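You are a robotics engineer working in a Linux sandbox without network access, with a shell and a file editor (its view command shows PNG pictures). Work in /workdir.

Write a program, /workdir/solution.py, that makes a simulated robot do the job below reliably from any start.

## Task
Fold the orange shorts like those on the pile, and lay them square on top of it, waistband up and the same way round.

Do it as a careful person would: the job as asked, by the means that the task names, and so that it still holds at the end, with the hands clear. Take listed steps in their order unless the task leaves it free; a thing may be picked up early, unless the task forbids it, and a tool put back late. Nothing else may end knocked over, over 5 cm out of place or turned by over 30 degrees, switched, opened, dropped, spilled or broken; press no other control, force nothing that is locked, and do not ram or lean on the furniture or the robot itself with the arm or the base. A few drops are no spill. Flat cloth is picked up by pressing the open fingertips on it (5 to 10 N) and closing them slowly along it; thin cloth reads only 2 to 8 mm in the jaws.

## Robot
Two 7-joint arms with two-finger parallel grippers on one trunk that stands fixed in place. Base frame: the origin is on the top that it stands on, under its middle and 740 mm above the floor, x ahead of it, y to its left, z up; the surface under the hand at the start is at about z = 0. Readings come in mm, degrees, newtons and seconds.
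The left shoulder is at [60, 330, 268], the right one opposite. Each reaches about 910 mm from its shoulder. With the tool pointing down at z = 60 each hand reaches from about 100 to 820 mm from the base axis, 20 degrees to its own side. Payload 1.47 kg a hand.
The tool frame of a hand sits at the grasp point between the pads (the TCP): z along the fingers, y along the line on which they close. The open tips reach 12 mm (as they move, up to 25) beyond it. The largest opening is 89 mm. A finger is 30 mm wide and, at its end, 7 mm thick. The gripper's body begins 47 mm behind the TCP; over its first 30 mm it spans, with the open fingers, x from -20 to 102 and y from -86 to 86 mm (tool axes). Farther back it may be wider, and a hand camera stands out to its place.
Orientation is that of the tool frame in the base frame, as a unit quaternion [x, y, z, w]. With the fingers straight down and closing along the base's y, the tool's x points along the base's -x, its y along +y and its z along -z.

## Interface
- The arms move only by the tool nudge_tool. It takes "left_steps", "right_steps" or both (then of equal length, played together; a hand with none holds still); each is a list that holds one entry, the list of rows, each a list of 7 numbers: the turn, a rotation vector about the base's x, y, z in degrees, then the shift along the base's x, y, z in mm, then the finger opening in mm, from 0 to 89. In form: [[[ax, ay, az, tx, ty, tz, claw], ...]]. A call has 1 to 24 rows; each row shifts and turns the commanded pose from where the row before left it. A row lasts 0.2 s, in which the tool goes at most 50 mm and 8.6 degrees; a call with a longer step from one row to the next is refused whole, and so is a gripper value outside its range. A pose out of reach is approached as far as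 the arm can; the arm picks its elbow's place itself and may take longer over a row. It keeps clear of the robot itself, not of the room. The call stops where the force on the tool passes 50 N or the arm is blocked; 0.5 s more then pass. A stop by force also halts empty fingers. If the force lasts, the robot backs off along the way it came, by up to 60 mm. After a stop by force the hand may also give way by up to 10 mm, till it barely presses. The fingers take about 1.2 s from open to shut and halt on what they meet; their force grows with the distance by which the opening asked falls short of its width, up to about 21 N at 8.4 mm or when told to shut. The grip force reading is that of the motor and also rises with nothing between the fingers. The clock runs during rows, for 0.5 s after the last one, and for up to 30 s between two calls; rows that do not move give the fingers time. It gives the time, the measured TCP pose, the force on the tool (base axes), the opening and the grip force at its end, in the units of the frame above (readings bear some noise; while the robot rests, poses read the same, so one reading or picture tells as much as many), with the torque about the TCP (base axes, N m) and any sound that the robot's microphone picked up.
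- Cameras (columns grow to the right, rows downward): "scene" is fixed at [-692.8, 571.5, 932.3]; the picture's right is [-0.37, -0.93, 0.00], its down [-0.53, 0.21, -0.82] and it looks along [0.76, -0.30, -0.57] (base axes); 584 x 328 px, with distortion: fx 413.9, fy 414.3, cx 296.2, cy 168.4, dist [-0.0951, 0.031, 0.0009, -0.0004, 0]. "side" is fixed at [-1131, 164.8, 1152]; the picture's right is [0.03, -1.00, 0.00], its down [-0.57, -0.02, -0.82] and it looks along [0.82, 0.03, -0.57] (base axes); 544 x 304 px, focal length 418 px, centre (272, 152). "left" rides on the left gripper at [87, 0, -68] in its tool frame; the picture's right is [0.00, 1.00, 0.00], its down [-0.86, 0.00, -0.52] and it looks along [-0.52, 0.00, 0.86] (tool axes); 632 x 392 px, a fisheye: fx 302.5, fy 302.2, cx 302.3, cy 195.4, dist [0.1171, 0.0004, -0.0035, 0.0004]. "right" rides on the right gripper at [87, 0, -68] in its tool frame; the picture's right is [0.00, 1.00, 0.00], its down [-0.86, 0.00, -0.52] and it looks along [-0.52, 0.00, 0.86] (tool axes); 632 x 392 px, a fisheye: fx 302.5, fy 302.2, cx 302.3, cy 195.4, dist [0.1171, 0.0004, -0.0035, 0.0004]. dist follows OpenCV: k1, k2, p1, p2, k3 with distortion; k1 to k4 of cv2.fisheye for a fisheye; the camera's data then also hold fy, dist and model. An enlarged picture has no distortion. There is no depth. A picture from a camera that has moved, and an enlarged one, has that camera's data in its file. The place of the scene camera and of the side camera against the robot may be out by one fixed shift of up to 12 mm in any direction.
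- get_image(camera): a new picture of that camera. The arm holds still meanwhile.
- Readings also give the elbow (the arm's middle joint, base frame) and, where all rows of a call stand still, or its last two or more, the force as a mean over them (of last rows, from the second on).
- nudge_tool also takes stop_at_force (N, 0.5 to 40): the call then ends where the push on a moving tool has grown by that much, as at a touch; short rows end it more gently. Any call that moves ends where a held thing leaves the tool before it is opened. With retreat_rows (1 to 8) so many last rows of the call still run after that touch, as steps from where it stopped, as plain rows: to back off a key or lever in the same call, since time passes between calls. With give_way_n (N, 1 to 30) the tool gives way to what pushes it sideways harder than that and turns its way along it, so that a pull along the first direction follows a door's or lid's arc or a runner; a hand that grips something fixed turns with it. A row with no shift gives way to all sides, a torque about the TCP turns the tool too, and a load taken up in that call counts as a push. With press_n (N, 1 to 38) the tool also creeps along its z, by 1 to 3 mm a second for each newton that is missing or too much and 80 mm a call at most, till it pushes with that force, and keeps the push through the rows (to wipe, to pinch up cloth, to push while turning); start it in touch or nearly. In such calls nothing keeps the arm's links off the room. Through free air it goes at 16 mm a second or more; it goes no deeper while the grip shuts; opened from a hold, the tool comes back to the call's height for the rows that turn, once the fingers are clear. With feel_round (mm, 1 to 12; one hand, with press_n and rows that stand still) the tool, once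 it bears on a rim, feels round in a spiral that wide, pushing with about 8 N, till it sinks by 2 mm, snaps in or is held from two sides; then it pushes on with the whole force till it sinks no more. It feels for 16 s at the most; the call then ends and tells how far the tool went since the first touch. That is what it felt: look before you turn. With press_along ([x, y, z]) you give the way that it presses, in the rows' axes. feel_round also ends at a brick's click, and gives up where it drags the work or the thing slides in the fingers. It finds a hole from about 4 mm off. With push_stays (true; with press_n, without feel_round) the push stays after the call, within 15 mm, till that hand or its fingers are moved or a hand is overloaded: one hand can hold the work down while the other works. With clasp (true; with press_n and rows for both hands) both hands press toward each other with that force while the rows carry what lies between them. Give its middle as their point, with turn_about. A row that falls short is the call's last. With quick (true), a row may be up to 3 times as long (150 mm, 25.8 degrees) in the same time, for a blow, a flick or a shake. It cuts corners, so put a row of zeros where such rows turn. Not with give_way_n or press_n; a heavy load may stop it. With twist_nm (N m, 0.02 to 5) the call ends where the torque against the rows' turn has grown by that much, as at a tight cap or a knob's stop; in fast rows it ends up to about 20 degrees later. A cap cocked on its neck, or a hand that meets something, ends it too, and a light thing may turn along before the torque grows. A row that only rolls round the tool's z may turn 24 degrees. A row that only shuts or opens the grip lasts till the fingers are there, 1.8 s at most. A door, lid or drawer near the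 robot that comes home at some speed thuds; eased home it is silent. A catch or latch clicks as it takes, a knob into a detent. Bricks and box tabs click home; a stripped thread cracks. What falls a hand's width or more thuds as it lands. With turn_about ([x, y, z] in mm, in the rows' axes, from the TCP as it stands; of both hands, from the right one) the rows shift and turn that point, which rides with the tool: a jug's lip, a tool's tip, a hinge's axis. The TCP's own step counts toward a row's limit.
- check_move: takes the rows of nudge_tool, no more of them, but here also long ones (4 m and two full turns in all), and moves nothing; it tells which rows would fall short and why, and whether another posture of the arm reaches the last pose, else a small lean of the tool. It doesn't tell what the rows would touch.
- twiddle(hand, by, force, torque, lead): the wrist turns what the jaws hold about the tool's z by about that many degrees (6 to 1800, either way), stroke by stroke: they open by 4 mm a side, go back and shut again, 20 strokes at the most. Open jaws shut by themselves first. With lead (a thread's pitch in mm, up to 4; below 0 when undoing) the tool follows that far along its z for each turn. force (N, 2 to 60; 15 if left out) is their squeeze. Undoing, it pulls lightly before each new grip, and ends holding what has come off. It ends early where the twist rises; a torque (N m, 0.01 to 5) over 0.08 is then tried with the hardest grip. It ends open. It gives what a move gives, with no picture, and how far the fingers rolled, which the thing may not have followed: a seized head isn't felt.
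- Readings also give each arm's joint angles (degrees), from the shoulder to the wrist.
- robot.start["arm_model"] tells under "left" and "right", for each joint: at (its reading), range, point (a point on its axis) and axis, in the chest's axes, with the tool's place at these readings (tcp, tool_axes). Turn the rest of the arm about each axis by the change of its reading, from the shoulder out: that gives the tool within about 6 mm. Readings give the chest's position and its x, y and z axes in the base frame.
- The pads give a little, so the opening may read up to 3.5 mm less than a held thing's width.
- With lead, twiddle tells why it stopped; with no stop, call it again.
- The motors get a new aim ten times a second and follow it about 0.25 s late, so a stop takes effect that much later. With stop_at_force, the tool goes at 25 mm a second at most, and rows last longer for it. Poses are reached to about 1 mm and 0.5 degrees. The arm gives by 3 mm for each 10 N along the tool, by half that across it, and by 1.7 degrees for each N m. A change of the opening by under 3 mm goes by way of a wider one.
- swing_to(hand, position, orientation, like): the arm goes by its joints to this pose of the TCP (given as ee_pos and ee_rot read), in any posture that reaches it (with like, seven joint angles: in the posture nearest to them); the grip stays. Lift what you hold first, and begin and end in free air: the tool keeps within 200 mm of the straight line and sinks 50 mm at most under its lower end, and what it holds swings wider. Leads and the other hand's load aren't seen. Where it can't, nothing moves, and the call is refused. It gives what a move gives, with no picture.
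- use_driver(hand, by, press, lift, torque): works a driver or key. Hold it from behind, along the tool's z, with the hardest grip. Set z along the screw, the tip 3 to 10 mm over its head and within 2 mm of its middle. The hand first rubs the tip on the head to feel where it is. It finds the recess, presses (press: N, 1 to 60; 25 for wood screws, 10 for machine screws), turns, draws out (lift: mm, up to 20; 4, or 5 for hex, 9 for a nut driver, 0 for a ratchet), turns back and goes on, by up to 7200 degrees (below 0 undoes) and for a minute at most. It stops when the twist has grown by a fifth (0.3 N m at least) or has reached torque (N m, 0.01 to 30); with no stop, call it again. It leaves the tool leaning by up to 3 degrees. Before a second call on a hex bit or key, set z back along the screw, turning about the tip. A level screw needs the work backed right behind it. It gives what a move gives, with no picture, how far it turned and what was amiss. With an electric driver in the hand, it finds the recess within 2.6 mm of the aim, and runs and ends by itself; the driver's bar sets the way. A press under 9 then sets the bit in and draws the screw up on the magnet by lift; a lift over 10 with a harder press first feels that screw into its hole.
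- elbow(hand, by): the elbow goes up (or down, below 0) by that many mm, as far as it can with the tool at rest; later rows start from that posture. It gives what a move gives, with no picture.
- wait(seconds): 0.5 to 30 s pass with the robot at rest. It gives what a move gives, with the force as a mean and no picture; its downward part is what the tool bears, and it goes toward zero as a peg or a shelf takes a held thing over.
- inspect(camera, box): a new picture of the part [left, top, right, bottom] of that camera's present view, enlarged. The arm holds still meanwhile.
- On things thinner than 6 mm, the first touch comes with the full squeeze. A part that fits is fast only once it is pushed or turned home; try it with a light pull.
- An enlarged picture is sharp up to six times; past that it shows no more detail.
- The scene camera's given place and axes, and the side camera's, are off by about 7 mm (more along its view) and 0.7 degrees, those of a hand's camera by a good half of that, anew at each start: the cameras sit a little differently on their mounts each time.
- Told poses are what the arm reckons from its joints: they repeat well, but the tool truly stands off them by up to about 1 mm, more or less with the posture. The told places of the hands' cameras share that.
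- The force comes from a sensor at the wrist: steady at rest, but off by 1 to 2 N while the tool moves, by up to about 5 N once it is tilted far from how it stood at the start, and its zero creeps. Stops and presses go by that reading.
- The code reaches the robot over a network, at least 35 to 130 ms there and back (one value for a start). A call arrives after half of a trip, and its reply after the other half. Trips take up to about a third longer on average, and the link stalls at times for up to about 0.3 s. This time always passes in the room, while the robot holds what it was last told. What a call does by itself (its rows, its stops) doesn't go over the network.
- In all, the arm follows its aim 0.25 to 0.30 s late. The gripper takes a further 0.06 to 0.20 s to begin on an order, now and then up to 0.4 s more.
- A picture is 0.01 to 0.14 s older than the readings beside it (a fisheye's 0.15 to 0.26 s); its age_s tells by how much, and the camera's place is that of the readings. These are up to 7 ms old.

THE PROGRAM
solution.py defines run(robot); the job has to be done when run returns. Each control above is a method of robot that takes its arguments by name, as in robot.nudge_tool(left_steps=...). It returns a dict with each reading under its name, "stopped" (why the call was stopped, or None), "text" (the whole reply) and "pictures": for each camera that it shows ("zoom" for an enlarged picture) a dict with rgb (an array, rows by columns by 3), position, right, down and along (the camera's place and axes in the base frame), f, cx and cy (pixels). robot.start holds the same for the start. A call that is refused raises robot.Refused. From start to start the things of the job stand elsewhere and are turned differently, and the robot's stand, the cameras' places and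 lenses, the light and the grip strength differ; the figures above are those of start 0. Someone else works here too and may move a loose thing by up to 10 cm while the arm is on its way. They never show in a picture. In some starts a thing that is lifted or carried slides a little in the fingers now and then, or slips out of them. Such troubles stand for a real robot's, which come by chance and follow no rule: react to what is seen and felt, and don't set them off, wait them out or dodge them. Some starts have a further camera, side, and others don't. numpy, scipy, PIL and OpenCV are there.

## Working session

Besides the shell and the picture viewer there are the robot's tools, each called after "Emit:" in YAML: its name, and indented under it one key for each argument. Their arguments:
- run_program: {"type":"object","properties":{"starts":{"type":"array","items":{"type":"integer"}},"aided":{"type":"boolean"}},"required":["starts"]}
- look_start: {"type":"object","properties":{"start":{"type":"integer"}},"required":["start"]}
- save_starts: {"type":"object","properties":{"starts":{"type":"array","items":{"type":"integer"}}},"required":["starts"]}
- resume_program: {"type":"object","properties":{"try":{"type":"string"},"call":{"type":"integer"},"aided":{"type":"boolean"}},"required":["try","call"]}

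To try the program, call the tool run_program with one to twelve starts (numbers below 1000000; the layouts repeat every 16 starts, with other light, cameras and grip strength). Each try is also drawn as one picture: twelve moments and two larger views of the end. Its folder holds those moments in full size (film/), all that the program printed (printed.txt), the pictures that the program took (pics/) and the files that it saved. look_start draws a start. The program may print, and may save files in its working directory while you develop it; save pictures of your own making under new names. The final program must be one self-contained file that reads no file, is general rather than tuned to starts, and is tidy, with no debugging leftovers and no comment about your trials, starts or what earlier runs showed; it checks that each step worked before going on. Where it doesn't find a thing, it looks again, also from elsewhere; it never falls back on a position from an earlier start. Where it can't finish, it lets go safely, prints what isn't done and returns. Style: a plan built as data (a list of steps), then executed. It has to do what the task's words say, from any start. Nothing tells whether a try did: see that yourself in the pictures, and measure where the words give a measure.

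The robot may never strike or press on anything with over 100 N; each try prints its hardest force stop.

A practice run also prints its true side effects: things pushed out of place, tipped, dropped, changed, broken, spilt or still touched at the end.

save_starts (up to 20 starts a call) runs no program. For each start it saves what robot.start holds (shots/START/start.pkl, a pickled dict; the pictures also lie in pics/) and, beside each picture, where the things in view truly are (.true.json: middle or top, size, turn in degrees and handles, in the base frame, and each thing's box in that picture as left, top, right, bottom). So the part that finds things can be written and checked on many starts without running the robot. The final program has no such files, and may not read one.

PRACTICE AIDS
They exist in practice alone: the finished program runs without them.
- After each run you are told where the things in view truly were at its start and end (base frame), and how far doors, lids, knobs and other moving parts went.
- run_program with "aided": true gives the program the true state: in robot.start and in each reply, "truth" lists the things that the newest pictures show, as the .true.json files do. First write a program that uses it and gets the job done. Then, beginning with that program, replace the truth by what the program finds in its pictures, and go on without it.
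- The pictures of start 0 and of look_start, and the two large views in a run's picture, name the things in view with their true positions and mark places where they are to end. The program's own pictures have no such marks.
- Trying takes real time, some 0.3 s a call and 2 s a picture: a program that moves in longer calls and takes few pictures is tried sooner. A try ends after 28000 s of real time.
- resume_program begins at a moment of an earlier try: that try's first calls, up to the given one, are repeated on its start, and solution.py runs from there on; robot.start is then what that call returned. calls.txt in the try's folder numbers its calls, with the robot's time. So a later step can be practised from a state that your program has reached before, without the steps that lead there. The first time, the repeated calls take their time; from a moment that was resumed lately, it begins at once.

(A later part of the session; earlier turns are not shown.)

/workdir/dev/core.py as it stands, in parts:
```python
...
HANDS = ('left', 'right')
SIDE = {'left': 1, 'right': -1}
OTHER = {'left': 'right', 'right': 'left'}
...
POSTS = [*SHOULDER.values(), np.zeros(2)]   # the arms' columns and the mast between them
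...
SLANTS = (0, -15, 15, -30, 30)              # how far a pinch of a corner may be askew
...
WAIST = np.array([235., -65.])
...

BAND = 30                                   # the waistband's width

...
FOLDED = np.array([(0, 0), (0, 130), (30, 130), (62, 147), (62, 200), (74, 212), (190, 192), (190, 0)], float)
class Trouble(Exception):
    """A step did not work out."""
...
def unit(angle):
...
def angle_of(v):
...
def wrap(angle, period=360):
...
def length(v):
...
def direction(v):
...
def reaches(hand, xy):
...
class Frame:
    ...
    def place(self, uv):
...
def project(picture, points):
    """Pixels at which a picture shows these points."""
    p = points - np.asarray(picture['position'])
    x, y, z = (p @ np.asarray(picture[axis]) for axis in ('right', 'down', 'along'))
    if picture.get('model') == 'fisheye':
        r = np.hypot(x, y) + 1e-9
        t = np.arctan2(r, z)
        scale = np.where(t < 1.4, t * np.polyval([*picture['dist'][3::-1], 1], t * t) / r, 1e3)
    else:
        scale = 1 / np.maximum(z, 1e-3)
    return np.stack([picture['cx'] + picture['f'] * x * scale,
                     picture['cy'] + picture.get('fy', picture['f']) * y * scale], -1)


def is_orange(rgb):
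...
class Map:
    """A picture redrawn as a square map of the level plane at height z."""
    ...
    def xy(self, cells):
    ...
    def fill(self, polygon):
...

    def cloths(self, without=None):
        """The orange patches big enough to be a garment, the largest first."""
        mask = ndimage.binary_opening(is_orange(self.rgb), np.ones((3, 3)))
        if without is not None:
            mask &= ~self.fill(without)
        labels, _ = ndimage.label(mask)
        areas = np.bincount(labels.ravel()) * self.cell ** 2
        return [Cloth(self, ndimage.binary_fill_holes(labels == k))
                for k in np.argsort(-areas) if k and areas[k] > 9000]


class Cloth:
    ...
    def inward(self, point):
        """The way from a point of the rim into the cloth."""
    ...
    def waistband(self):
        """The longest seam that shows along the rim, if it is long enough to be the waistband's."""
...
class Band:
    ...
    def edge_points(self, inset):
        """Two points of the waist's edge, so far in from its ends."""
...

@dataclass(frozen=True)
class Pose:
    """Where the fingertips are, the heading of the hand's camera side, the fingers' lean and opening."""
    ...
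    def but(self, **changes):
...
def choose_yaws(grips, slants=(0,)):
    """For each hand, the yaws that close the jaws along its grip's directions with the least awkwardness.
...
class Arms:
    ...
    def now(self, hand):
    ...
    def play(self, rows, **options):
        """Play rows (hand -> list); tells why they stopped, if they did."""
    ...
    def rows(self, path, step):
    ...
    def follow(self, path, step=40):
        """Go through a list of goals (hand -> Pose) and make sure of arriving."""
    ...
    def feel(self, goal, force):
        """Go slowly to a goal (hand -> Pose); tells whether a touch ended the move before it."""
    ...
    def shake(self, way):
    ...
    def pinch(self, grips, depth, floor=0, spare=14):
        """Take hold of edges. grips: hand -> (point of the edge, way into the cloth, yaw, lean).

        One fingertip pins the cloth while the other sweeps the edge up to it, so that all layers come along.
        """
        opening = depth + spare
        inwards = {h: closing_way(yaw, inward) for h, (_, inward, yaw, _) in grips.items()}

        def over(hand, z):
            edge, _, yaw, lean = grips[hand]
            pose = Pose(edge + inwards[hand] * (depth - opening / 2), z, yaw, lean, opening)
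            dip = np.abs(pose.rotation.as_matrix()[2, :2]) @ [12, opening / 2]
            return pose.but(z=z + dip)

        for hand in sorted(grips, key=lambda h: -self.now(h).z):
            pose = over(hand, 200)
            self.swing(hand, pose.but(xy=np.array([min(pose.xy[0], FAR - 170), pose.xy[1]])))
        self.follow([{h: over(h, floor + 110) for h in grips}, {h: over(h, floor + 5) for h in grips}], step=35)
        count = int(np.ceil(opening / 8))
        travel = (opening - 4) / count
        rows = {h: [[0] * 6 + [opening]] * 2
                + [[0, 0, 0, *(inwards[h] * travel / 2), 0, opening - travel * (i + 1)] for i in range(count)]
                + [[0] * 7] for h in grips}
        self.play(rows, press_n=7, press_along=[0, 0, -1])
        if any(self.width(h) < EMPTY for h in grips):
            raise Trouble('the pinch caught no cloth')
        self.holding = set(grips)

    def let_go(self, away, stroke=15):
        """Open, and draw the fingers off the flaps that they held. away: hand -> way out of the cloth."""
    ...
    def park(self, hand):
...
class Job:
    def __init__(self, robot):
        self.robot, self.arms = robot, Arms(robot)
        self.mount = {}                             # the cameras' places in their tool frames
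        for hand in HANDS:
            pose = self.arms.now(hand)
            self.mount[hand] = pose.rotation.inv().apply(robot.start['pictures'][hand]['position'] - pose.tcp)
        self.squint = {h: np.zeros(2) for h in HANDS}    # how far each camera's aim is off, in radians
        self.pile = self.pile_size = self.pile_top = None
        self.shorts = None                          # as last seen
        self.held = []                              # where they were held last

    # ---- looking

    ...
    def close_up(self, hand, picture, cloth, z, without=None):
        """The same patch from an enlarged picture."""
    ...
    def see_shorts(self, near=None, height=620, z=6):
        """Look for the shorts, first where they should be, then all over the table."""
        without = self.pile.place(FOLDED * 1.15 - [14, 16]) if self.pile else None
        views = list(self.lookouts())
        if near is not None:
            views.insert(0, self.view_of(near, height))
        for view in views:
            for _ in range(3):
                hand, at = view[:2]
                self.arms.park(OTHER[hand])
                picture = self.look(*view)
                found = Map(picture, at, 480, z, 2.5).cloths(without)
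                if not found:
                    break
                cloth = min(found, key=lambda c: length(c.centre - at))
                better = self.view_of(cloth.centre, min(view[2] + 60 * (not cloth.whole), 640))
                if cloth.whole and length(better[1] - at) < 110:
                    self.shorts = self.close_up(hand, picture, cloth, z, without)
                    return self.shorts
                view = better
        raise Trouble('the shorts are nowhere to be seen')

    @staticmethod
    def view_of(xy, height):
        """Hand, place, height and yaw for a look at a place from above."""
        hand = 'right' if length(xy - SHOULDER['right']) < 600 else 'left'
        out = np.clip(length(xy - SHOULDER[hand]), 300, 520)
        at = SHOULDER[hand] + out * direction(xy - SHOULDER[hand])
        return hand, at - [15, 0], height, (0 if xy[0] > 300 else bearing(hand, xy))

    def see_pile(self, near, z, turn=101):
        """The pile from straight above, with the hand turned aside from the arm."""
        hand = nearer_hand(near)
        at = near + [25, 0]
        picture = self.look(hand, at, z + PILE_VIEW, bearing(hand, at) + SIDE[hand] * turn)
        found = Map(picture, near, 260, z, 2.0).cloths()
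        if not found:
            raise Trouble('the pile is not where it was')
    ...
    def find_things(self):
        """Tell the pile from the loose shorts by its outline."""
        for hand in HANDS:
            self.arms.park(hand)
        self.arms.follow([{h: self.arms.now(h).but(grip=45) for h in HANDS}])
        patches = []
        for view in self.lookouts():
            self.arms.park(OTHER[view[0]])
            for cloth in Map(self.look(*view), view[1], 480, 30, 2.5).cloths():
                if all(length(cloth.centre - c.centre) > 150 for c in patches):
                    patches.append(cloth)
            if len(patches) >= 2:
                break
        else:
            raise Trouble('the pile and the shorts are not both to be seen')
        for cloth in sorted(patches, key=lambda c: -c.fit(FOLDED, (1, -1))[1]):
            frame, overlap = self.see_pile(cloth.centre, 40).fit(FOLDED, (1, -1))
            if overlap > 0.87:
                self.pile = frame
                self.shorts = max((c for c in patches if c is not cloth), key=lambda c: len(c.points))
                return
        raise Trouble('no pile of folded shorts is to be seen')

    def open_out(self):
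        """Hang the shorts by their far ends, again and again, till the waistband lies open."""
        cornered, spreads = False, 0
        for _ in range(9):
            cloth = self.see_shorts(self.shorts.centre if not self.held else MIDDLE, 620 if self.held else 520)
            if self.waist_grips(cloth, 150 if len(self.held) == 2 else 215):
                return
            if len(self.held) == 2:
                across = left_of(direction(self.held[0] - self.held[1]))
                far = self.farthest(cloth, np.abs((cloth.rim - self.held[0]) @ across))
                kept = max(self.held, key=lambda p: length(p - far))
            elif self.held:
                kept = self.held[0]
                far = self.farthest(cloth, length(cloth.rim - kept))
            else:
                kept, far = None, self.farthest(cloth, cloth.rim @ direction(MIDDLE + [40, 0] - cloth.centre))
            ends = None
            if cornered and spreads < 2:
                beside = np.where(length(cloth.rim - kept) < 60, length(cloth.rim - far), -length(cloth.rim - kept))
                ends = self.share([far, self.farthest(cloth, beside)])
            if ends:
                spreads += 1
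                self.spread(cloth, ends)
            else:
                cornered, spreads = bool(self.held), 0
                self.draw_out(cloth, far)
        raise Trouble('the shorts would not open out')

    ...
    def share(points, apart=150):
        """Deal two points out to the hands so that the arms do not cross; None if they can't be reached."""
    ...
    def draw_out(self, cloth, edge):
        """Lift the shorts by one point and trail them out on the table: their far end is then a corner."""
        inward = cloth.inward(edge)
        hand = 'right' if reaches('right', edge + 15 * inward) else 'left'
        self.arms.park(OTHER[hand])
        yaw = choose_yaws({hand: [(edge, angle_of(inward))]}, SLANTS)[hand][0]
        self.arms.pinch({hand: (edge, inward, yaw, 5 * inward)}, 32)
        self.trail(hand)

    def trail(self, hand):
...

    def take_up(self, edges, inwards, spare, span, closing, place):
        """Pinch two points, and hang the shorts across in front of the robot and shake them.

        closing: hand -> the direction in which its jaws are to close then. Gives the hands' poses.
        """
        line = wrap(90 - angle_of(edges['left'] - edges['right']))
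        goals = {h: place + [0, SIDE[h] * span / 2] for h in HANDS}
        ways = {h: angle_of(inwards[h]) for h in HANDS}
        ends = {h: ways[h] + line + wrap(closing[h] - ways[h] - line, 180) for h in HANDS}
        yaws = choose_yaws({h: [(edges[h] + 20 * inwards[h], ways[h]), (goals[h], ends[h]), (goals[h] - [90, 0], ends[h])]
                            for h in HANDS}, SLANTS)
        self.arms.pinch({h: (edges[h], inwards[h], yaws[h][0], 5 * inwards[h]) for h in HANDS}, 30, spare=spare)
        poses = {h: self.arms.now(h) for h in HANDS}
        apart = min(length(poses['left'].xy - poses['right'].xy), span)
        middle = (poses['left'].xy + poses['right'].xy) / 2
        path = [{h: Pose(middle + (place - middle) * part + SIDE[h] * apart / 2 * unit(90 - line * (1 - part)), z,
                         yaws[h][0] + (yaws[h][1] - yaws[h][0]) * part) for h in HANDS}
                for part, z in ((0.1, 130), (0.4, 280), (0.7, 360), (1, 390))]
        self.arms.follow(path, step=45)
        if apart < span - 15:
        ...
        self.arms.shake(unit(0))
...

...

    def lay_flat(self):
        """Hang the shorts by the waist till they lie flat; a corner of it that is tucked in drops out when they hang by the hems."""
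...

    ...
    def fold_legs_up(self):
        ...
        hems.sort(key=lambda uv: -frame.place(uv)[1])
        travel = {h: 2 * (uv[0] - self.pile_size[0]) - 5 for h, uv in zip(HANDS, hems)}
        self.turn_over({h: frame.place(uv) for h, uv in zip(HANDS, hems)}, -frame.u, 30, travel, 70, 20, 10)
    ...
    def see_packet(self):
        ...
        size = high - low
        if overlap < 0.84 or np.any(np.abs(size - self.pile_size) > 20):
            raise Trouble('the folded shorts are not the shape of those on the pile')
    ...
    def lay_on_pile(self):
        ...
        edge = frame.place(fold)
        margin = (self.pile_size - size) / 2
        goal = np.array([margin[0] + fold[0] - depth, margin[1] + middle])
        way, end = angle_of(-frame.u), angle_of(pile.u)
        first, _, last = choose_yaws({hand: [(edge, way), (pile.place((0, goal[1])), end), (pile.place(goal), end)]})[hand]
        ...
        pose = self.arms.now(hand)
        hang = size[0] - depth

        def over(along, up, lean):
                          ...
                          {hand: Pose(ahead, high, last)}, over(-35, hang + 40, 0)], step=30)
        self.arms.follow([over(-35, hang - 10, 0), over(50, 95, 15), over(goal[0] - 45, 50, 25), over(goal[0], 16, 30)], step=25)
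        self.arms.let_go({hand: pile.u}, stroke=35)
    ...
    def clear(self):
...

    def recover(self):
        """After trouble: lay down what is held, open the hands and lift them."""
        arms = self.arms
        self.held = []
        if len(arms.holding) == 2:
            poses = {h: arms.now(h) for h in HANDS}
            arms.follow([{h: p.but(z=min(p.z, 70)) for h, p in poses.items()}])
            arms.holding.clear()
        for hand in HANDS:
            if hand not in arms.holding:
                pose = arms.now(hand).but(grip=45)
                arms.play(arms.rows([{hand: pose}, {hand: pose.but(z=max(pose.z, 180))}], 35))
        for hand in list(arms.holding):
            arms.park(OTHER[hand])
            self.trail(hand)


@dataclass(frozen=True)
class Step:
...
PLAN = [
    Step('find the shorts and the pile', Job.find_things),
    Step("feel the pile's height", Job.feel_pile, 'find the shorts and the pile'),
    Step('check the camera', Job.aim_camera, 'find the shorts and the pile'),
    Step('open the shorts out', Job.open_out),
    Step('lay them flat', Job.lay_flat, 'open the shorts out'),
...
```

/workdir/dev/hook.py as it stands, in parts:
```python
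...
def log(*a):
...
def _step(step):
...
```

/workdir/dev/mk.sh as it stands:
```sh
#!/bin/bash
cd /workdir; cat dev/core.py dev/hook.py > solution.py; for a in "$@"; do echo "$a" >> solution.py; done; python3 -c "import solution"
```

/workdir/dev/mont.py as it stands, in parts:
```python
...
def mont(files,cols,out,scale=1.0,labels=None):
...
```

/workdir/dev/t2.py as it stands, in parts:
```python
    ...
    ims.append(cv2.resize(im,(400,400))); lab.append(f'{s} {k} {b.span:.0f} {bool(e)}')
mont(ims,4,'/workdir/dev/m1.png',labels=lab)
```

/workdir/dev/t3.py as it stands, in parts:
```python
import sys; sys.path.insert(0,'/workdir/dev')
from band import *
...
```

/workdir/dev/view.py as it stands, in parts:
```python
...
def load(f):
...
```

```bash
cd /workdir; cp dev/core.py dev/core_v2.py; python3 - <<'EOF'
import re
s=open('dev/core.py').read()
def rep(a,b,n=1):
    global s
    assert s.count(a)>=1,(a,s.count(a))
    s=s.replace(a,b)
rep('''    def cloths(self, without=None):''','''    def other_things(self):
        """Places that have neither the shorts' colour nor the table's."""
        rgb = cv2.GaussianBlur(self.rgb.astype(np.float32), (0, 0), 1.0) + 4
        hue = rgb / rgb.sum(-1, keepdims=True)
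        rest = self.seen & ~ndimage.binary_dilation(is_orange(self.rgb), iterations=2)
        middle = np.pad(np.ones(np.subtract(rest.shape, 160), bool), 80)
        odd = rest & (length(hue - np.median(hue[rest & middle], 0)) > 0.12)
        return self.xy(np.argwhere(ndimage.binary_opening(odd, np.ones((5, 5)))))

    def cloths(self, without=None):''')
rep('''                found = Map(picture, at, 480, z, 2.5).cloths(without)
''','''                chart = Map(picture, at, 480, z, 2.5)
                found = chart.cloths(without)
''')
rep('''                    self.shorts = self.close_up(hand, picture, cloth, z, without)
''','''                    self.others = np.r_[chart.other_things(), chart.xy(np.argwhere(chart.fill(self.pile.place(FOLDED))))]
                    self.shorts = self.close_up(hand, picture, cloth, z, without)
''')
rep('''        self.held = []                              # where they were held last
''','''        self.held = []                              # where they were held last
        self.others = None                          # places that other things take up
''')
rep('''    @staticmethod
    def farthest(cloth, score):
        """The point of the rim with the best score that a hand can reach."""
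        for point in cloth.rim[np.argsort(-score)]:
            inside = point + 15 * direction(cloth.centre - point)
            if any(reaches(h, inside) for h in HANDS) and all(length(point - post) > 125 for post in POSTS):
                return point
''','''    def is_free(self, point):
        return all(length(point - post) > 125 for post in POSTS) and not np.any(length(self.others - point) < 48)

    def farthest(self, cloth, score):
        """The point of the rim with the best score that a hand can pinch."""
        for point in cloth.rim[np.argsort(-score)]:
            inside = point + 15 * direction(cloth.centre - point)
            if any(reaches(h, inside) for h in HANDS) and self.is_free(point):
                return point
''')
rep("if overlap > 0.87:\n                self.pile = frame","if overlap > 0.91:\n                self.pile = frame")
rep('''        self.play(rows, press_n=7, press_along=[0, 0, -1])
''','''        self.play(rows, press_n=7, press_along=[0, 0, -1])
        self.play({h: [[0, 0, 0, 0, 0, 4, 0]] for h in grips})
''')
rep("5 * inward)}, 32)","5 * inward)}, 38)")
# take_up
a=s.index('    def take_up('); b=s.index('    def lay_flat(')
s=s[:a]+'''    def take_up(self, edges, inwards, depth, spare, span, closing, place):
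        """Pinch two points, hang the shorts taut between them across in front of the robot, and shake them.

        closing: hand -> the direction in which its jaws are to close then. Gives the hands' poses.
        """
        line = wrap(90 - angle_of(edges['left'] - edges['right']))
        goals = {h: place + [0, SIDE[h] * span / 2] for h in HANDS}
        ways = {h: angle_of(inwards[h]) for h in HANDS}
        ends = {h: ways[h] + line + wrap(closing[h] - ways[h] - line, 180) for h in HANDS}
        yaws = choose_yaws({h: [(edges[h] + 20 * inwards[h], ways[h]), (goals[h], ends[h]), (goals[h] - [90, 0], ends[h])]
                            for h in HANDS}, SLANTS)
        self.arms.pinch({h: (edges[h], inwards[h], yaws[h][0], 5 * inwards[h]) for h in HANDS}, depth, spare=spare)
        poses = {h: self.arms.now(h) for h in HANDS}
        apart = min(length(poses['left'].xy - poses['right'].xy), span)
        middle = (poses['left'].xy + poses['right'].xy) / 2
        path = [{h: Pose(middle + (place - middle) * part + SIDE[h] * apart / 2 * unit(90 - line * (1 - part)), z,
                         yaws[h][0] + (yaws[h][1] - yaws[h][0]) * part) for h in HANDS}
                for part, z in ((0, 45), (0.1, 130), (0.4, 280), (0.7, 360), (1, 390))]
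        self.arms.follow(path, step=45)
        if apart < span - 12 and self.arms.feel({h: p.but(xy=goals[h]) for h, p in path[-1].items()}, 4):
            self.arms.follow([{h: self.arms.now(h).but(xy=self.arms.now(h).xy - [0, SIDE[h] * 5]) for h in HANDS}])
        self.arms.shake(unit(0))
        return {h: self.arms.now(h) for h in HANDS}

    def trail_both(self, poses, path, step):
        """Take both hands through a path of (distance ahead of the waist's place, height, lean)."""
        self.arms.follow([{h: p.but(xy=np.array([WAIST[0] + ahead, p.xy[1]]), z=z, lean=np.array([lean, 0]))
                           for h, p in poses.items()} for ahead, z, lean in path], step)

    def spread(self, cloth, ends):
        """Hang the shorts between two corners and trail them out away from the robot."""
        poses = self.take_up(ends, {h: cloth.inward(p) for h, p in ends.items()}, 38, 14, 360,
                             {h: -135 * SIDE[h] for h in HANDS}, WAIST + [95, 0])
        self.trail_both(poses, [(-15, 375, 0), (-20, 325, 0)], 25)
        self.trail_both(poses, [(130, 235, 0), (270, 70, 0), (340, 10, 0)], 40)
        away = {h: unit(45 * SIDE[h]) for h in HANDS}
        self.held = [self.arms.now(h).xy + 28 * away[h] for h in HANDS]
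        self.arms.let_go(away)

    def waist_grips(self, cloth, least):
        """Where the hands take the waistband (hand -> point), if that much of it lies open."""
        band = cloth.waistband
        if band and band.span > least:
            points = band.edge_points(min(22, (band.span - 150) / 2))
            return all(map(self.is_free, points)) and self.share(points, 140)

    def hang_by_waist(self, cloth):
        """Shake the shorts out by the waist and trail them down flat, the legs ahead."""
        edges = self.waist_grips(cloth, 165)
        if not edges:
            raise Trouble('the waistband does not lie open')
        self.held = []
        poses = self.take_up(edges, dict.fromkeys(HANDS, cloth.waistband.down), WAIST_DEPTH, 22, 225, dict.fromkeys(HANDS, 0), WAIST + [150, 0])
        self.lay_waist(poses)
        self.arms.let_go(dict.fromkeys(HANDS, unit(180)), stroke=22)

    def lay_waist(self, poses):
        self.trail_both(poses, [(385, 350, 25), (265, 280, 22), (165, 140, 15), (78, 25, 8), (30, 8, 5)], 40)

'''+s[b:]
rep("BAND = 30 ","WAIST_DEPTH = 36\nBAND = 30 ")
rep("150 if len(self.held) == 2 else 215","180 if len(self.held) == 2 else 215")
# final lay
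rep("travel = {h: 2 * (uv[0] - self.pile_size[0]) - 5 for","travel = {h: 2 * (uv[0] - self.pile_size[0] + 6 + ROLL) - 5 for")
rep("BAND = 30 ","ROLL = 18                                   # a pinch moves the cross fold this far into the upper leaf\nBAND = 30 ")
rep("np.any(np.abs(size - self.pile_size) > 20)","np.any(np.abs(size + [ROLL, 0] - self.pile_size + 6) > 18)")
rep('''        margin = (self.pile_size - size) / 2
        goal = np.array([margin[0] + fold[0] - depth, margin[1] + middle])
''','''        goal = np.array([(self.pile_size[0] + fold[0] + ROLL) / 2 - 22, (self.pile_size[1] - size[1]) / 2 + middle])
''')
rep("hang = size[0] - depth","hang = size[0] - 5")
rep("[over(-35, hang - 10, 0), over(50, 95, 15), over(goal[0] - 45, 50, 25), over(goal[0], 16, 30)]","[over(-35, hang - 25, 0), over(50, 95, 15), over(goal[0] - 45, 50, 25), over(goal[0], 16, 30)]")
a=s.index('    def recover('); b=s.index('@dataclass(frozen=True)\nclass Step')
s=s[:a]+'''    def recover(self):
        """After trouble: lay down what is held, open the hands and lift them."""
        arms = self.arms
        self.held = []
        poses = {h: arms.now(h) for h in arms.holding}
        if len(poses) == 2 or any(p.z < 150 for p in poses.values()):
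            arms.holding.clear()
            arms.play(arms.rows([{h: p.but(z=min(p.z, self.pile_top + 25)) for h, p in poses.items()}], 35))
        for hand in HANDS:
            if hand not in arms.holding:
                pose = arms.now(hand).but(grip=45)
                arms.play(arms.rows([{hand: pose}, {hand: pose.but(z=max(pose.z, 180))}], 35))
        for hand in list(arms.holding):
            arms.park(OTHER[hand])
            self.trail(hand)


'''+s[b:]
open('dev/core.py','w').write(s)
EOF
cat > dev/t4.py <<'EOF'
import sys,json,glob,cv2,numpy as np
sys.path.insert(0,'/workdir/dev')
from core import *
from mont import mont
ims=[]
for f in sys.argv[1:]:
    j=json.load(open(f.replace('.png','.json')))
    if j.get('model')!='fisheye': continue
    j['rgb']=cv2.imread(f)[...,::-1]
    m=Map(j,np.array(j['position'][:2]),480,6,2.5)
    o=m.other_things(); im=m.rgb[...,::-1].copy()
    c=np.rint((m.corner-o)/m.cell).astype(int); im[c[:,0],c[:,1]]=(255,0,255)
    ims.append(im)
mont(ims,4,'/workdir/dev/m1.png',0.9)
EOF
ls runs/017_start10/pics | grep -v json | tr '\n' ' '; python3 dev/t4.py $(for s in 10 0 3 5; do ls runs/017_start$s/pics/0[0-4]*_{right,left}.png | grep -v 000_ | sed -n '5p;6p;8p'; done)
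```

```text
000_left.png 000_right.png 000_scene.png 000_side.png 006_right.png 009_right.png 011_left.png 012_zoom.png 015_right.png 016_zoom.png 024_right.png 025_zoom.png 028_right.png 029_zoom.png 033_right.png 034_zoom.png 046_right.png 048_right.png 049_zoom.png 062_right.png 063_zoom.png 077_right.png 078_zoom.png 092_right.png 093_zoom.png 107_right.png 108_zoom.png 121_right.png 122_zoom.png 139_right.png 140_zoom.png 151_right.png 153_right.png 155_right.png 157_right.png 160_left.png 162_left.png 
```

View /workdir/dev/m1.png

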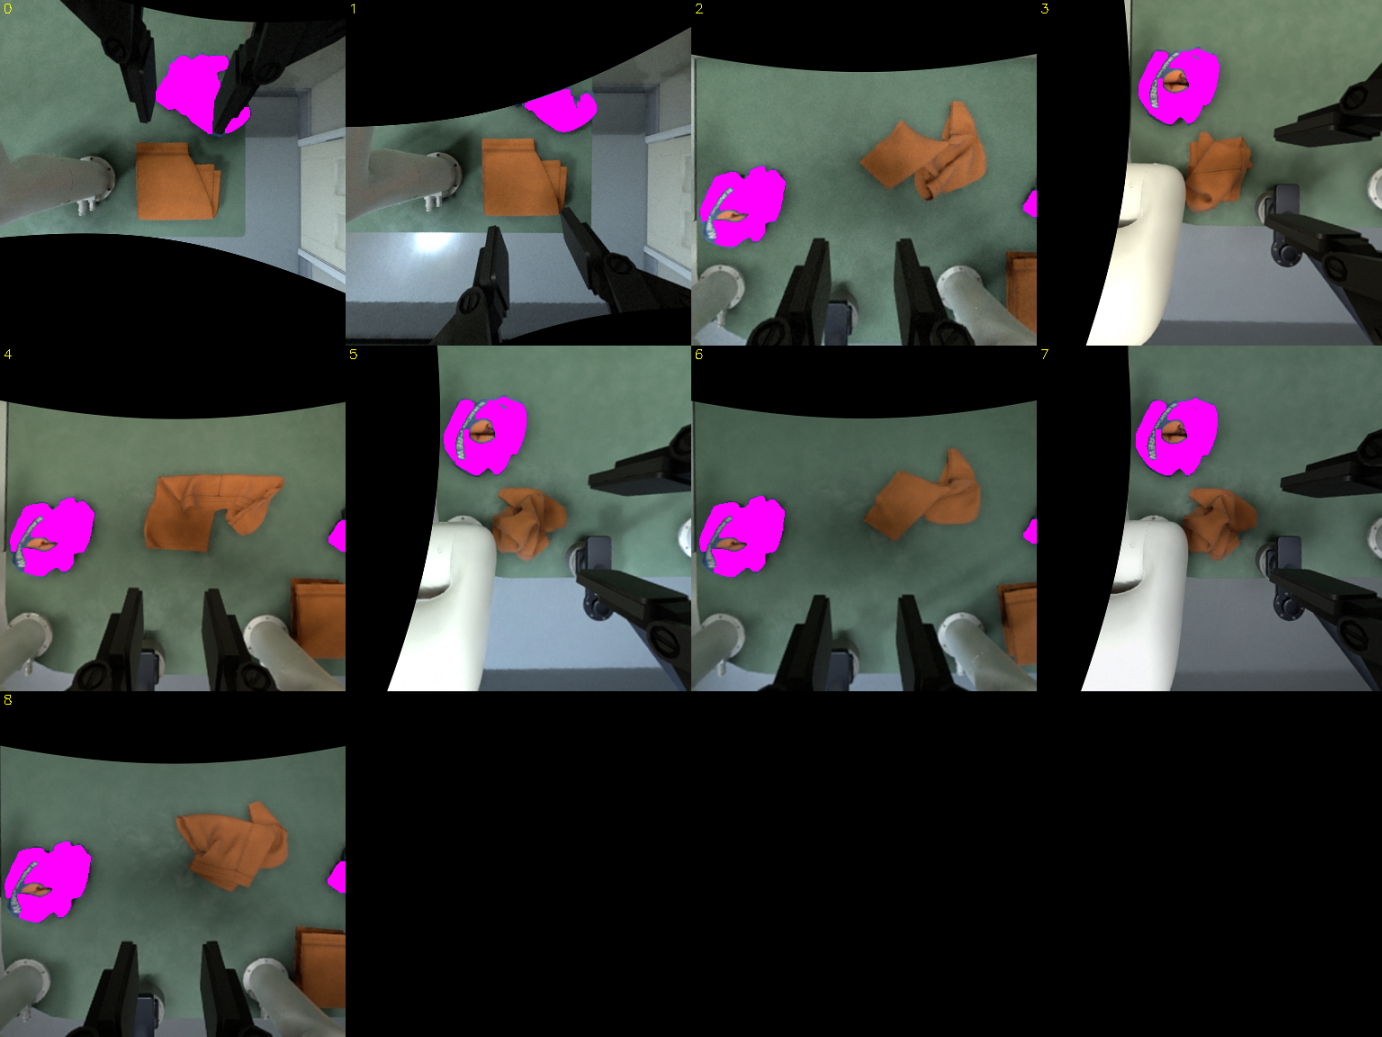

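```bash
cd /workdir; cat > dev/x1.py <<'EOF'
_V = [0]
def _lay(self, poses):
    v = _V[0]
    log('  VARIANT', v, WAIST_DEPTH)
    if v == 0:
        self.trail_both(poses, [(385, 350, 25), (265, 280, 22), (165, 140, 15), (78, 25, 8), (30, 8, 5)], 40)
    else:
        def goals(path): return [{h: p.but(xy=np.array([WAIST[0] + a, p.xy[1]]), z=z, lean=np.array([l, 0])) for h, p in poses.items()} for a, z, l in path]
        self.arms.follow(goals([(100, 360, 20)]))
        self.arms.play(self.arms.rows(goals([(350, 350, 20), (270, 250, 20), (180, 140, 15)]), 130), quick=True)
        self.trail_both(poses, [(78, 25, 8), (30, 8, 5)], 40)
Job.lay_waist = _lay
_hang = Job.hang_by_waist
_K = [0]
def _hang2(self, cloth):
    global WAIST_DEPTH
    _V[0], WAIST_DEPTH = [(0, 36), (1, 36), (0, 30), (1, 30)][(_K[0] + int(self.pile.origin[0])) % 4]
    _K[0] += 1
    _hang(self, cloth)
Job.hang_by_waist = _hang2
def _practice(job):
    while _K[0] < 3 and job.robot.t < 220:
        job.lay_flat()
PLAN.insert(5, _step(Step('practice', _practice, 'open the shorts out')))
EOF
dev/mk.sh "TROUBLES=3" "T_MAX=380" "$(cat dev/x1.py)"
```

```text
(no output)
```

Emit:
run_program:
  starts: [0,1,2,3,4,5,7,10,11,12,14,15]
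  aided: true

```text
start 0: the program ran to its end; ended at 382 s after 180 calls; force stops 0; side effects: crew shorts is still touched; picture: runs/018_start0/film.png
truly, at the start (base frame, mm): orange shorts middle [103.0, 160.0, 27.0], its own corners (two of the hem, then the upper outer ends) [[103.0, 207.0, 2.0], [101.0, 107.0, 1.0], [94.0, 103.0, 32.0], [47.0, 115.0, 2.0]], the middle of its top edge [113.0, 78.0, 28.0], 27% lying open; blue plug middle [499.0, 581.0, 7.0], turned -90.0 degrees; blue t-shirt middle [340.0, 260.0, 29.0], its own corners (two of the hem, then the upper outer ends) [[442.0, 212.0, 2.0], [343.0, 324.0, 1.0], [343.0, 303.0, 20.0], [376.0, 181.0, 1.0]], the middle of its top edge [272.0, 283.0, 5.0], 21% lying open
truly, at the end (base frame, mm): orange shorts middle [308.0, -114.0, 324.0], its own corners (two of the hem, then the upper outer ends) [[337.0, 74.0, 394.0], [334.0, -202.0, 413.0], [223.0, -209.0, 237.0], [331.0, -210.0, 402.0]], the middle of its top edge [293.0, -229.0, 288.0], 26% lying open; blue t-shirt middle [340.0, 260.0, 29.0], its own corners (two of the hem, then the upper outer ends) [[442.0, 212.0, 2.0], [343.0, 324.0, 1.0], [343.0, 303.0, 20.0], [376.0, 181.0, 1.0]], the middle of its top edge [272.0, 283.0, 5.0], 21% lying open
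fold the legs up: a hand did not get to its place

start 1: the program ran to its end; ended at 381 s after 180 calls; force stops 0; side effects: crew shorts is still touched; picture: runs/018_start1/film.png
truly, at the start (base frame, mm): orange shorts middle [101.0, 160.0, 33.0], its own corners (two of the hem, then the upper outer ends) [[142.0, 154.0, 1.0], [124.0, 235.0, 2.0], [73.0, 198.0, 1.0], [75.0, 157.0, 1.0]], the middle of its top edge [1.0, 145.0, 6.0], 25% lying open; blue t-shirt middle [340.0, 260.0, 29.0], its own corners (two of the hem, then the upper outer ends) [[442.0, 212.0, 2.0], [343.0, 324.0, 1.0], [343.0, 303.0, 20.0], [376.0, 181.0, 1.0]], the middle of its top edge [272.0, 283.0, 5.0], 21% lying open; blue plug middle [499.0, 581.0, 7.0], turned -90.0 degrees
truly, at the end (base frame, mm): orange shorts middle [502.0, -64.0, 10.0], its own corners (two of the hem, then the upper outer ends) [[386.0, 13.0, 15.0], [444.0, 143.0, 11.0], [445.0, -176.0, 18.0], [537.0, -239.0, 7.0]], the middle of its top edge [562.0, -212.0, 26.0], 54% lying open; blue t-shirt middle [340.0, 260.0, 28.0], its own corners (two of the hem, then the upper outer ends) [[442.0, 212.0, 2.0], [343.0, 324.0, 1.0], [343.0, 303.0, 20.0], [376.0, 181.0, 1.0]], the middle of its top edge [272.0, 283.0, 5.0], 21% lying open; rim board middle [408.0, 280.0, -236.0], turned -90.0 degrees
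fold the legs up: a hand did not get to its place

start 2: the program ran to its end; ended at 289 s after 143 calls; force stops 2, the hardest at 64 N; side effects: none; picture: runs/018_start2/film.png
truly, at the start (base frame, mm): orange shorts middle [101.0, 160.0, 33.0], its own corners (two of the hem, then the upper outer ends) [[142.0, 154.0, 1.0], [124.0, 235.0, 2.0], [73.0, 198.0, 1.0], [75.0, 157.0, 1.0]], the middle of its top edge [1.0, 145.0, 6.0], 25% lying open; blue plug middle [499.0, 581.0, 7.0], turned -90.0 degrees; blue t-shirt middle [340.0, 261.0, 29.0], its own corners (two of the hem, then the upper outer ends) [[442.0, 213.0, 2.0], [343.0, 324.0, 1.0], [343.0, 303.0, 20.0], [376.0, 181.0, 1.0]], the middle of its top edge [272.0, 283.0, 5.0], 21% lying open
truly, at the end (base frame, mm): orange shorts middle [402.0, -89.0, 7.0], its own corners (two of the hem, then the upper outer ends) [[546.0, -286.0, 14.0], [552.0, 74.0, 6.0], [247.0, 42.0, 15.0], [255.0, -180.0, 20.0]], the middle of its top edge [238.0, -78.0, 5.0], 83% lying open; blue t-shirt middle [340.0, 261.0, 29.0], its own corners (two of the hem, then the upper outer ends) [[442.0, 213.0, 2.0], [343.0, 324.0, 1.0], [343.0, 303.0, 20.0], [376.0, 181.0, 1.0]], the middle of its top edge [272.0, 283.0, 5.0], 21% lying open; blue plug middle [499.0, 581.0, 7.0], turned -90.0 degrees
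practice: a hand did not get to its place
open the shorts out: a hand did not get to its place
lay them flat: the waistband does not lie open
Not done: lay them flat; practice; fold leg on leg; fold the legs up; measure the pile; lay them on the pile; check the pile; take the hands away

start 3: the program ran to its end; ended at 381 s after 185 calls; force stops 0; side effects: none; picture: runs/018_start3/film.png
truly, at the start (base frame, mm): orange shorts middle [101.0, 160.0, 33.0], its own corners (two of the hem, then the upper outer ends) [[142.0, 154.0, 1.0], [124.0, 235.0, 2.0], [73.0, 198.0, 1.0], [75.0, 157.0, 1.0]], the middle of its top edge [1.0, 145.0, 6.0], 25% lying open; blue plug middle [499.0, 581.0, 7.0], turned -90.0 degrees; blue t-shirt middle [340.0, 260.0, 29.0], its own corners (two of the hem, then the upper outer ends) [[442.0, 212.0, 2.0], [343.0, 324.0, 1.0], [343.0, 303.0, 20.0], [376.0, 181.0, 1.0]], the middle of its top edge [272.0, 283.0, 5.0], 21% lying open
truly, at the end (base frame, mm): orange shorts middle [458.0, -64.0, 9.0], its own corners (two of the hem, then the upper outer ends) [[582.0, 138.0, 23.0], [576.0, -259.0, 45.0], [314.0, -185.0, 15.0], [324.0, 52.0, 8.0]], the middle of its top edge [307.0, -58.0, 2.0], 65% lying open; blue t-shirt middle [340.0, 260.0, 29.0], its own corners (two of the hem, then the upper outer ends) [[442.0, 212.0, 2.0], [343.0, 324.0, 1.0], [343.0, 303.0, 20.0], [376.0, 181.0, 1.0]], the middle of its top edge [272.0, 283.0, 5.0], 21% lying open
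fold the legs up: a hand did not get to its place

start 4: the program ran to its end; ended at 380 s after 182 calls; force stops 0; side effects: none; picture: runs/018_start4/film.png
truly, at the start (base frame, mm): orange shorts middle [45.0, 150.0, 33.0], its own corners (two of the hem, then the upper outer ends) [[4.0, 156.0, 1.0], [22.0, 75.0, 2.0], [73.0, 112.0, 1.0], [71.0, 153.0, 1.0]], the middle of its top edge [145.0, 165.0, 6.0], 25% lying open; blue plug middle [449.0, 581.0, 7.0], turned -90.0 degrees; blue t-shirt middle [290.0, 260.0, 29.0], its own corners (two of the hem, then the upper outer ends) [[392.0, 212.0, 2.0], [293.0, 324.0, 1.0], [293.0, 303.0, 20.0], [326.0, 181.0, 1.0]], the middle of its top edge [222.0, 283.0, 5.0], 21% lying open
truly, at the end (base frame, mm): orange shorts middle [400.0, -80.0, 5.0], its own corners (two of the hem, then the upper outer ends) [[557.0, -268.0, 14.0], [540.0, 112.0, 16.0], [246.0, 39.0, 6.0], [243.0, -192.0, 7.0]], the middle of its top edge [246.0, -83.0, 3.0], 89% lying open; blue t-shirt middle [290.0, 260.0, 29.0], its own corners (two of the hem, then the upper outer ends) [[392.0, 212.0, 2.0], [293.0, 324.0, 1.0], [293.0, 303.0, 20.0], [326.0, 181.0, 1.0]], the middle of its top edge [222.0, 283.0, 5.0], 21% lying open
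lay them flat: the waistband does not lie open

start 5: the program ran to its end; ended at 381 s after 186 calls; force stops 0; side effects: crew shorts is still touched; picture: runs/018_start5/film.png
truly, at the start (base frame, mm): orange shorts middle [101.0, 160.0, 33.0], its own corners (two of the hem, then the upper outer ends) [[142.0, 154.0, 1.0], [124.0, 235.0, 2.0], [73.0, 198.0, 1.0], [75.0, 157.0, 1.0]], the middle of its top edge [1.0, 145.0, 6.0], 25% lying open; blue plug middle [499.0, 581.0, 7.0], turned -90.0 degrees; blue t-shirt middle [340.0, 261.0, 29.0], its own corners (two of the hem, then the upper outer ends) [[442.0, 213.0, 2.0], [343.0, 324.0, 1.0], [343.0, 303.0, 20.0], [376.0, 181.0, 1.0]], the middle of its top edge [272.0, 283.0, 5.0], 21% lying open
truly, at the end (base frame, mm): orange shorts middle [493.0, -24.0, 9.0], its own corners (two of the hem, then the upper outer ends) [[573.0, -217.0, 33.0], [261.0, -75.0, 11.0], [485.0, 161.0, 15.0], [519.0, 87.0, 15.0]], the middle of its top edge [598.0, 87.0, 3.0], 61% lying open; blue t-shirt middle [339.0, 261.0, 28.0], its own corners (two of the hem, then the upper outer ends) [[442.0, 213.0, 2.0], [343.0, 324.0, 1.0], [343.0, 303.0, 20.0], [376.0, 181.0, 1.0]], the middle of its top edge [272.0, 283.0, 5.0], 21% lying open
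fold the legs up: a hand did not get to its place

start 7: the program ran to its end; ended at 381 s after 183 calls; force stops 0; side effects: crew shorts is still touched; picture: runs/018_start7/film.png
truly, at the start (base frame, mm): orange shorts middle [101.0, 160.0, 33.0], its own corners (two of the hem, then the upper outer ends) [[142.0, 154.0, 1.0], [124.0, 235.0, 2.0], [73.0, 198.0, 1.0], [75.0, 157.0, 1.0]], the middle of its top edge [1.0, 145.0, 6.0], 25% lying open; blue t-shirt middle [340.0, 261.0, 29.0], its own corners (two of the hem, then the upper outer ends) [[442.0, 213.0, 2.0], [343.0, 324.0, 1.0], [343.0, 303.0, 20.0], [376.0, 181.0, 1.0]], the middle of its top edge [272.0, 283.0, 5.0], 21% lying open; blue plug middle [499.0, 581.0, 7.0], turned -90.0 degrees
truly, at the end (base frame, mm): orange shorts middle [568.0, -115.0, 8.0], its own corners (two of the hem, then the upper outer ends) [[578.0, -266.0, 23.0], [564.0, 141.0, 4.0], [668.0, -149.0, 9.0], [577.0, -267.0, 3.0]], the middle of its top edge [570.0, -231.0, 1.0], 50% lying open; blue t-shirt middle [340.0, 261.0, 29.0], its own corners (two of the hem, then the upper outer ends) [[442.0, 213.0, 2.0], [343.0, 324.0, 1.0], [343.0, 303.0, 20.0], [376.0, 181.0, 1.0]], the middle of its top edge [272.0, 283.0, 5.0], 21% lying open
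fold the legs up: a hand did not get to its place

start 10: the program ran to its end; ended at 381 s after 183 calls; force stops 0; side effects: crew shorts is still touched; picture: runs/018_start10/film.png
truly, at the start (base frame, mm): orange shorts middle [51.0, 160.0, 33.0], its own corners (two of the hem, then the upper outer ends) [[92.0, 154.0, 1.0], [74.0, 235.0, 2.0], [23.0, 198.0, 1.0], [25.0, 157.0, 1.0]], the middle of its top edge [-49.0, 145.0, 6.0], 25% lying open; blue t-shirt middle [290.0, 261.0, 29.0], its own corners (two of the hem, then the upper outer ends) [[392.0, 213.0, 2.0], [293.0, 324.0, 1.0], [293.0, 303.0, 20.0], [326.0, 181.0, 1.0]], the middle of its top edge [222.0, 283.0, 5.0], 21% lying open; blue plug middle [449.0, 581.0, 7.0], turned -90.0 degrees
truly, at the end (base frame, mm): orange shorts middle [344.0, -64.0, 262.0], its own corners (two of the hem, then the upper outer ends) [[335.0, 111.0, 403.0], [333.0, -244.0, 412.0], [402.0, -168.0, 110.0], [416.0, 52.0, 152.0]], the middle of its top edge [387.0, -51.0, 113.0], 29% lying open; blue t-shirt middle [290.0, 260.0, 28.0], its own corners (two of the hem, then the upper outer ends) [[392.0, 213.0, 2.0], [293.0, 324.0, 1.0], [293.0, 303.0, 20.0], [326.0, 181.0, 1.0]], the middle of its top edge [222.0, 283.0, 5.0], 21% lying open
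fold the legs up: a hand did not get to its place

start 11: the program ran to its end; ended at 381 s after 183 calls; force stops 0; side effects: crew shorts is still touched; picture: runs/018_start11/film.png
truly, at the start (base frame, mm): orange shorts middle [51.0, 160.0, 33.0], its own corners (two of the hem, then the upper outer ends) [[92.0, 154.0, 1.0], [74.0, 235.0, 2.0], [23.0, 198.0, 1.0], [25.0, 157.0, 1.0]], the middle of its top edge [-49.0, 145.0, 6.0], 25% lying open; blue t-shirt middle [290.0, 260.0, 29.0], its own corners (two of the hem, then the upper outer ends) [[392.0, 212.0, 2.0], [293.0, 324.0, 1.0], [293.0, 303.0, 20.0], [326.0, 181.0, 1.0]], the middle of its top edge [222.0, 283.0, 5.0], 21% lying open; blue plug middle [449.0, 581.0, 7.0], turned -90.0 degrees
truly, at the end (base frame, mm): orange shorts middle [333.0, -87.0, 311.0], its own corners (two of the hem, then the upper outer ends) [[337.0, 110.0, 386.0], [374.0, -160.0, 95.0], [327.0, -251.0, 412.0], [359.0, -101.0, 273.0]], the middle of its top edge [332.0, -193.0, 330.0], 28% lying open; blue t-shirt middle [290.0, 260.0, 28.0], its own corners (two of the hem, then the upper outer ends) [[392.0, 212.0, 2.0], [293.0, 324.0, 1.0], [293.0, 303.0, 20.0], [326.0, 181.0, 1.0]], the middle of its top edge [222.0, 283.0, 5.0], 21% lying open
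fold the legs up: a hand did not get to its place

start 12: the program ran to its end; ended at 380 s after 177 calls; force stops 0; side effects: crew shorts is still touched; picture: runs/018_start12/film.png
truly, at the start (base frame, mm): orange shorts middle [101.0, 160.0, 33.0], its own corners (two of the hem, then the upper outer ends) [[142.0, 154.0, 1.0], [124.0, 235.0, 2.0], [73.0, 198.0, 1.0], [75.0, 157.0, 1.0]], the middle of its top edge [1.0, 145.0, 6.0], 25% lying open; blue plug middle [499.0, 581.0, 7.0], turned -90.0 degrees; blue t-shirt middle [340.0, 261.0, 29.0], its own corners (two of the hem, then the upper outer ends) [[442.0, 213.0, 2.0], [343.0, 324.0, 1.0], [343.0, 303.0, 20.0], [376.0, 181.0, 1.0]], the middle of its top edge [272.0, 283.0, 5.0], 21% lying open
truly, at the end (base frame, mm): orange shorts middle [460.0, -18.0, 9.0], its own corners (two of the hem, then the upper outer ends) [[243.0, -65.0, 2.0], [593.0, -199.0, 10.0], [578.0, 79.0, 15.0], [424.0, 162.0, 18.0]], the middle of its top edge [532.0, 127.0, 14.0], 75% lying open; blue t-shirt middle [340.0, 261.0, 28.0], its own corners (two of the hem, then the upper outer ends) [[442.0, 213.0, 2.0], [343.0, 324.0, 1.0], [343.0, 303.0, 20.0], [376.0, 181.0, 1.0]], the middle of its top edge [272.0, 283.0, 5.0], 21% lying open
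practice: the waistband does not lie open

start 14: the program ran to its end; ended at 303 s after 148 calls; force stops 0; side effects: none; picture: runs/018_start14/film.png
truly, at the start (base frame, mm): orange shorts middle [45.0, 150.0, 33.0], its own corners (two of the hem, then the upper outer ends) [[4.0, 156.0, 1.0], [22.0, 75.0, 2.0], [73.0, 112.0, 1.0], [71.0, 153.0, 1.0]], the middle of its top edge [145.0, 165.0, 6.0], 25% lying open; blue plug middle [449.0, 581.0, 7.0], turned -90.0 degrees; blue t-shirt middle [290.0, 260.0, 29.0], its own corners (two of the hem, then the upper outer ends) [[392.0, 212.0, 2.0], [293.0, 324.0, 1.0], [293.0, 303.0, 20.0], [326.0, 181.0, 1.0]], the middle of its top edge [222.0, 283.0, 5.0], 21% lying open
truly, at the end (base frame, mm): orange shorts middle [38.0, -503.0, 58.0], its own corners (two of the hem, then the upper outer ends) [[88.0, -603.0, 50.0], [65.0, -599.0, 61.0], [145.0, -537.0, 63.0], [147.0, -535.0, 49.0]], the middle of its top edge [150.0, -422.0, 56.0], 30% lying open; blue t-shirt middle [290.0, 260.0, 29.0], its own corners (two of the hem, then the upper outer ends) [[392.0, 212.0, 2.0], [293.0, 324.0, 1.0], [293.0, 303.0, 20.0], [326.0, 181.0, 1.0]], the middle of its top edge [222.0, 283.0, 5.0], 21% lying open; blue plug middle [449.0, 581.0, 7.0], turned -90.0 degrees; blue t-shirt middle [276.0, -627.0, 28.0], its own corners (two of the hem, then the upper outer ends) [[298.0, -545.0, 2.0], [375.0, -710.0, 9.0], [252.0, -684.0, 1.0], [259.0, -600.0, 1.0]], the middle of its top edge [256.0, -692.0, 3.0], 20% lying open
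lay them flat: the waistband does not lie open
The shorts lie folded on the pile.

start 15: the program ran to its end; ended at 383 s after 184 calls; force stops 0; side effects: crew shorts is still touched; picture: runs/018_start15/film.png
truly, at the start (base frame, mm): orange shorts middle [101.0, 160.0, 33.0], its own corners (two of the hem, then the upper outer ends) [[142.0, 154.0, 1.0], [124.0, 235.0, 2.0], [73.0, 198.0, 1.0], [75.0, 157.0, 1.0]], the middle of its top edge [1.0, 145.0, 6.0], 25% lying open; blue t-shirt middle [340.0, 260.0, 29.0], its own corners (two of the hem, then the upper outer ends) [[442.0, 212.0, 2.0], [343.0, 324.0, 1.0], [343.0, 303.0, 20.0], [376.0, 181.0, 1.0]], the middle of its top edge [272.0, 283.0, 5.0], 21% lying open; blue plug middle [499.0, 581.0, 7.0], turned -90.0 degrees
truly, at the end (base frame, mm): orange shorts middle [328.0, -109.0, 338.0], its own corners (two of the hem, then the upper outer ends) [[402.0, -165.0, 256.0], [326.0, 94.0, 390.0], [399.0, -157.0, 229.0], [334.0, -212.0, 413.0]], the middle of its top edge [372.0, -203.0, 344.0], 33% lying open; blue t-shirt middle [340.0, 260.0, 29.0], its own corners (two of the hem, then the upper outer ends) [[442.0, 212.0, 2.0], [343.0, 324.0, 1.0], [343.0, 303.0, 20.0], [376.0, 181.0, 1.0]], the middle of its top edge [272.0, 283.0, 5.0], 21% lying open
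fold the legs up: a hand did not get to its place
```

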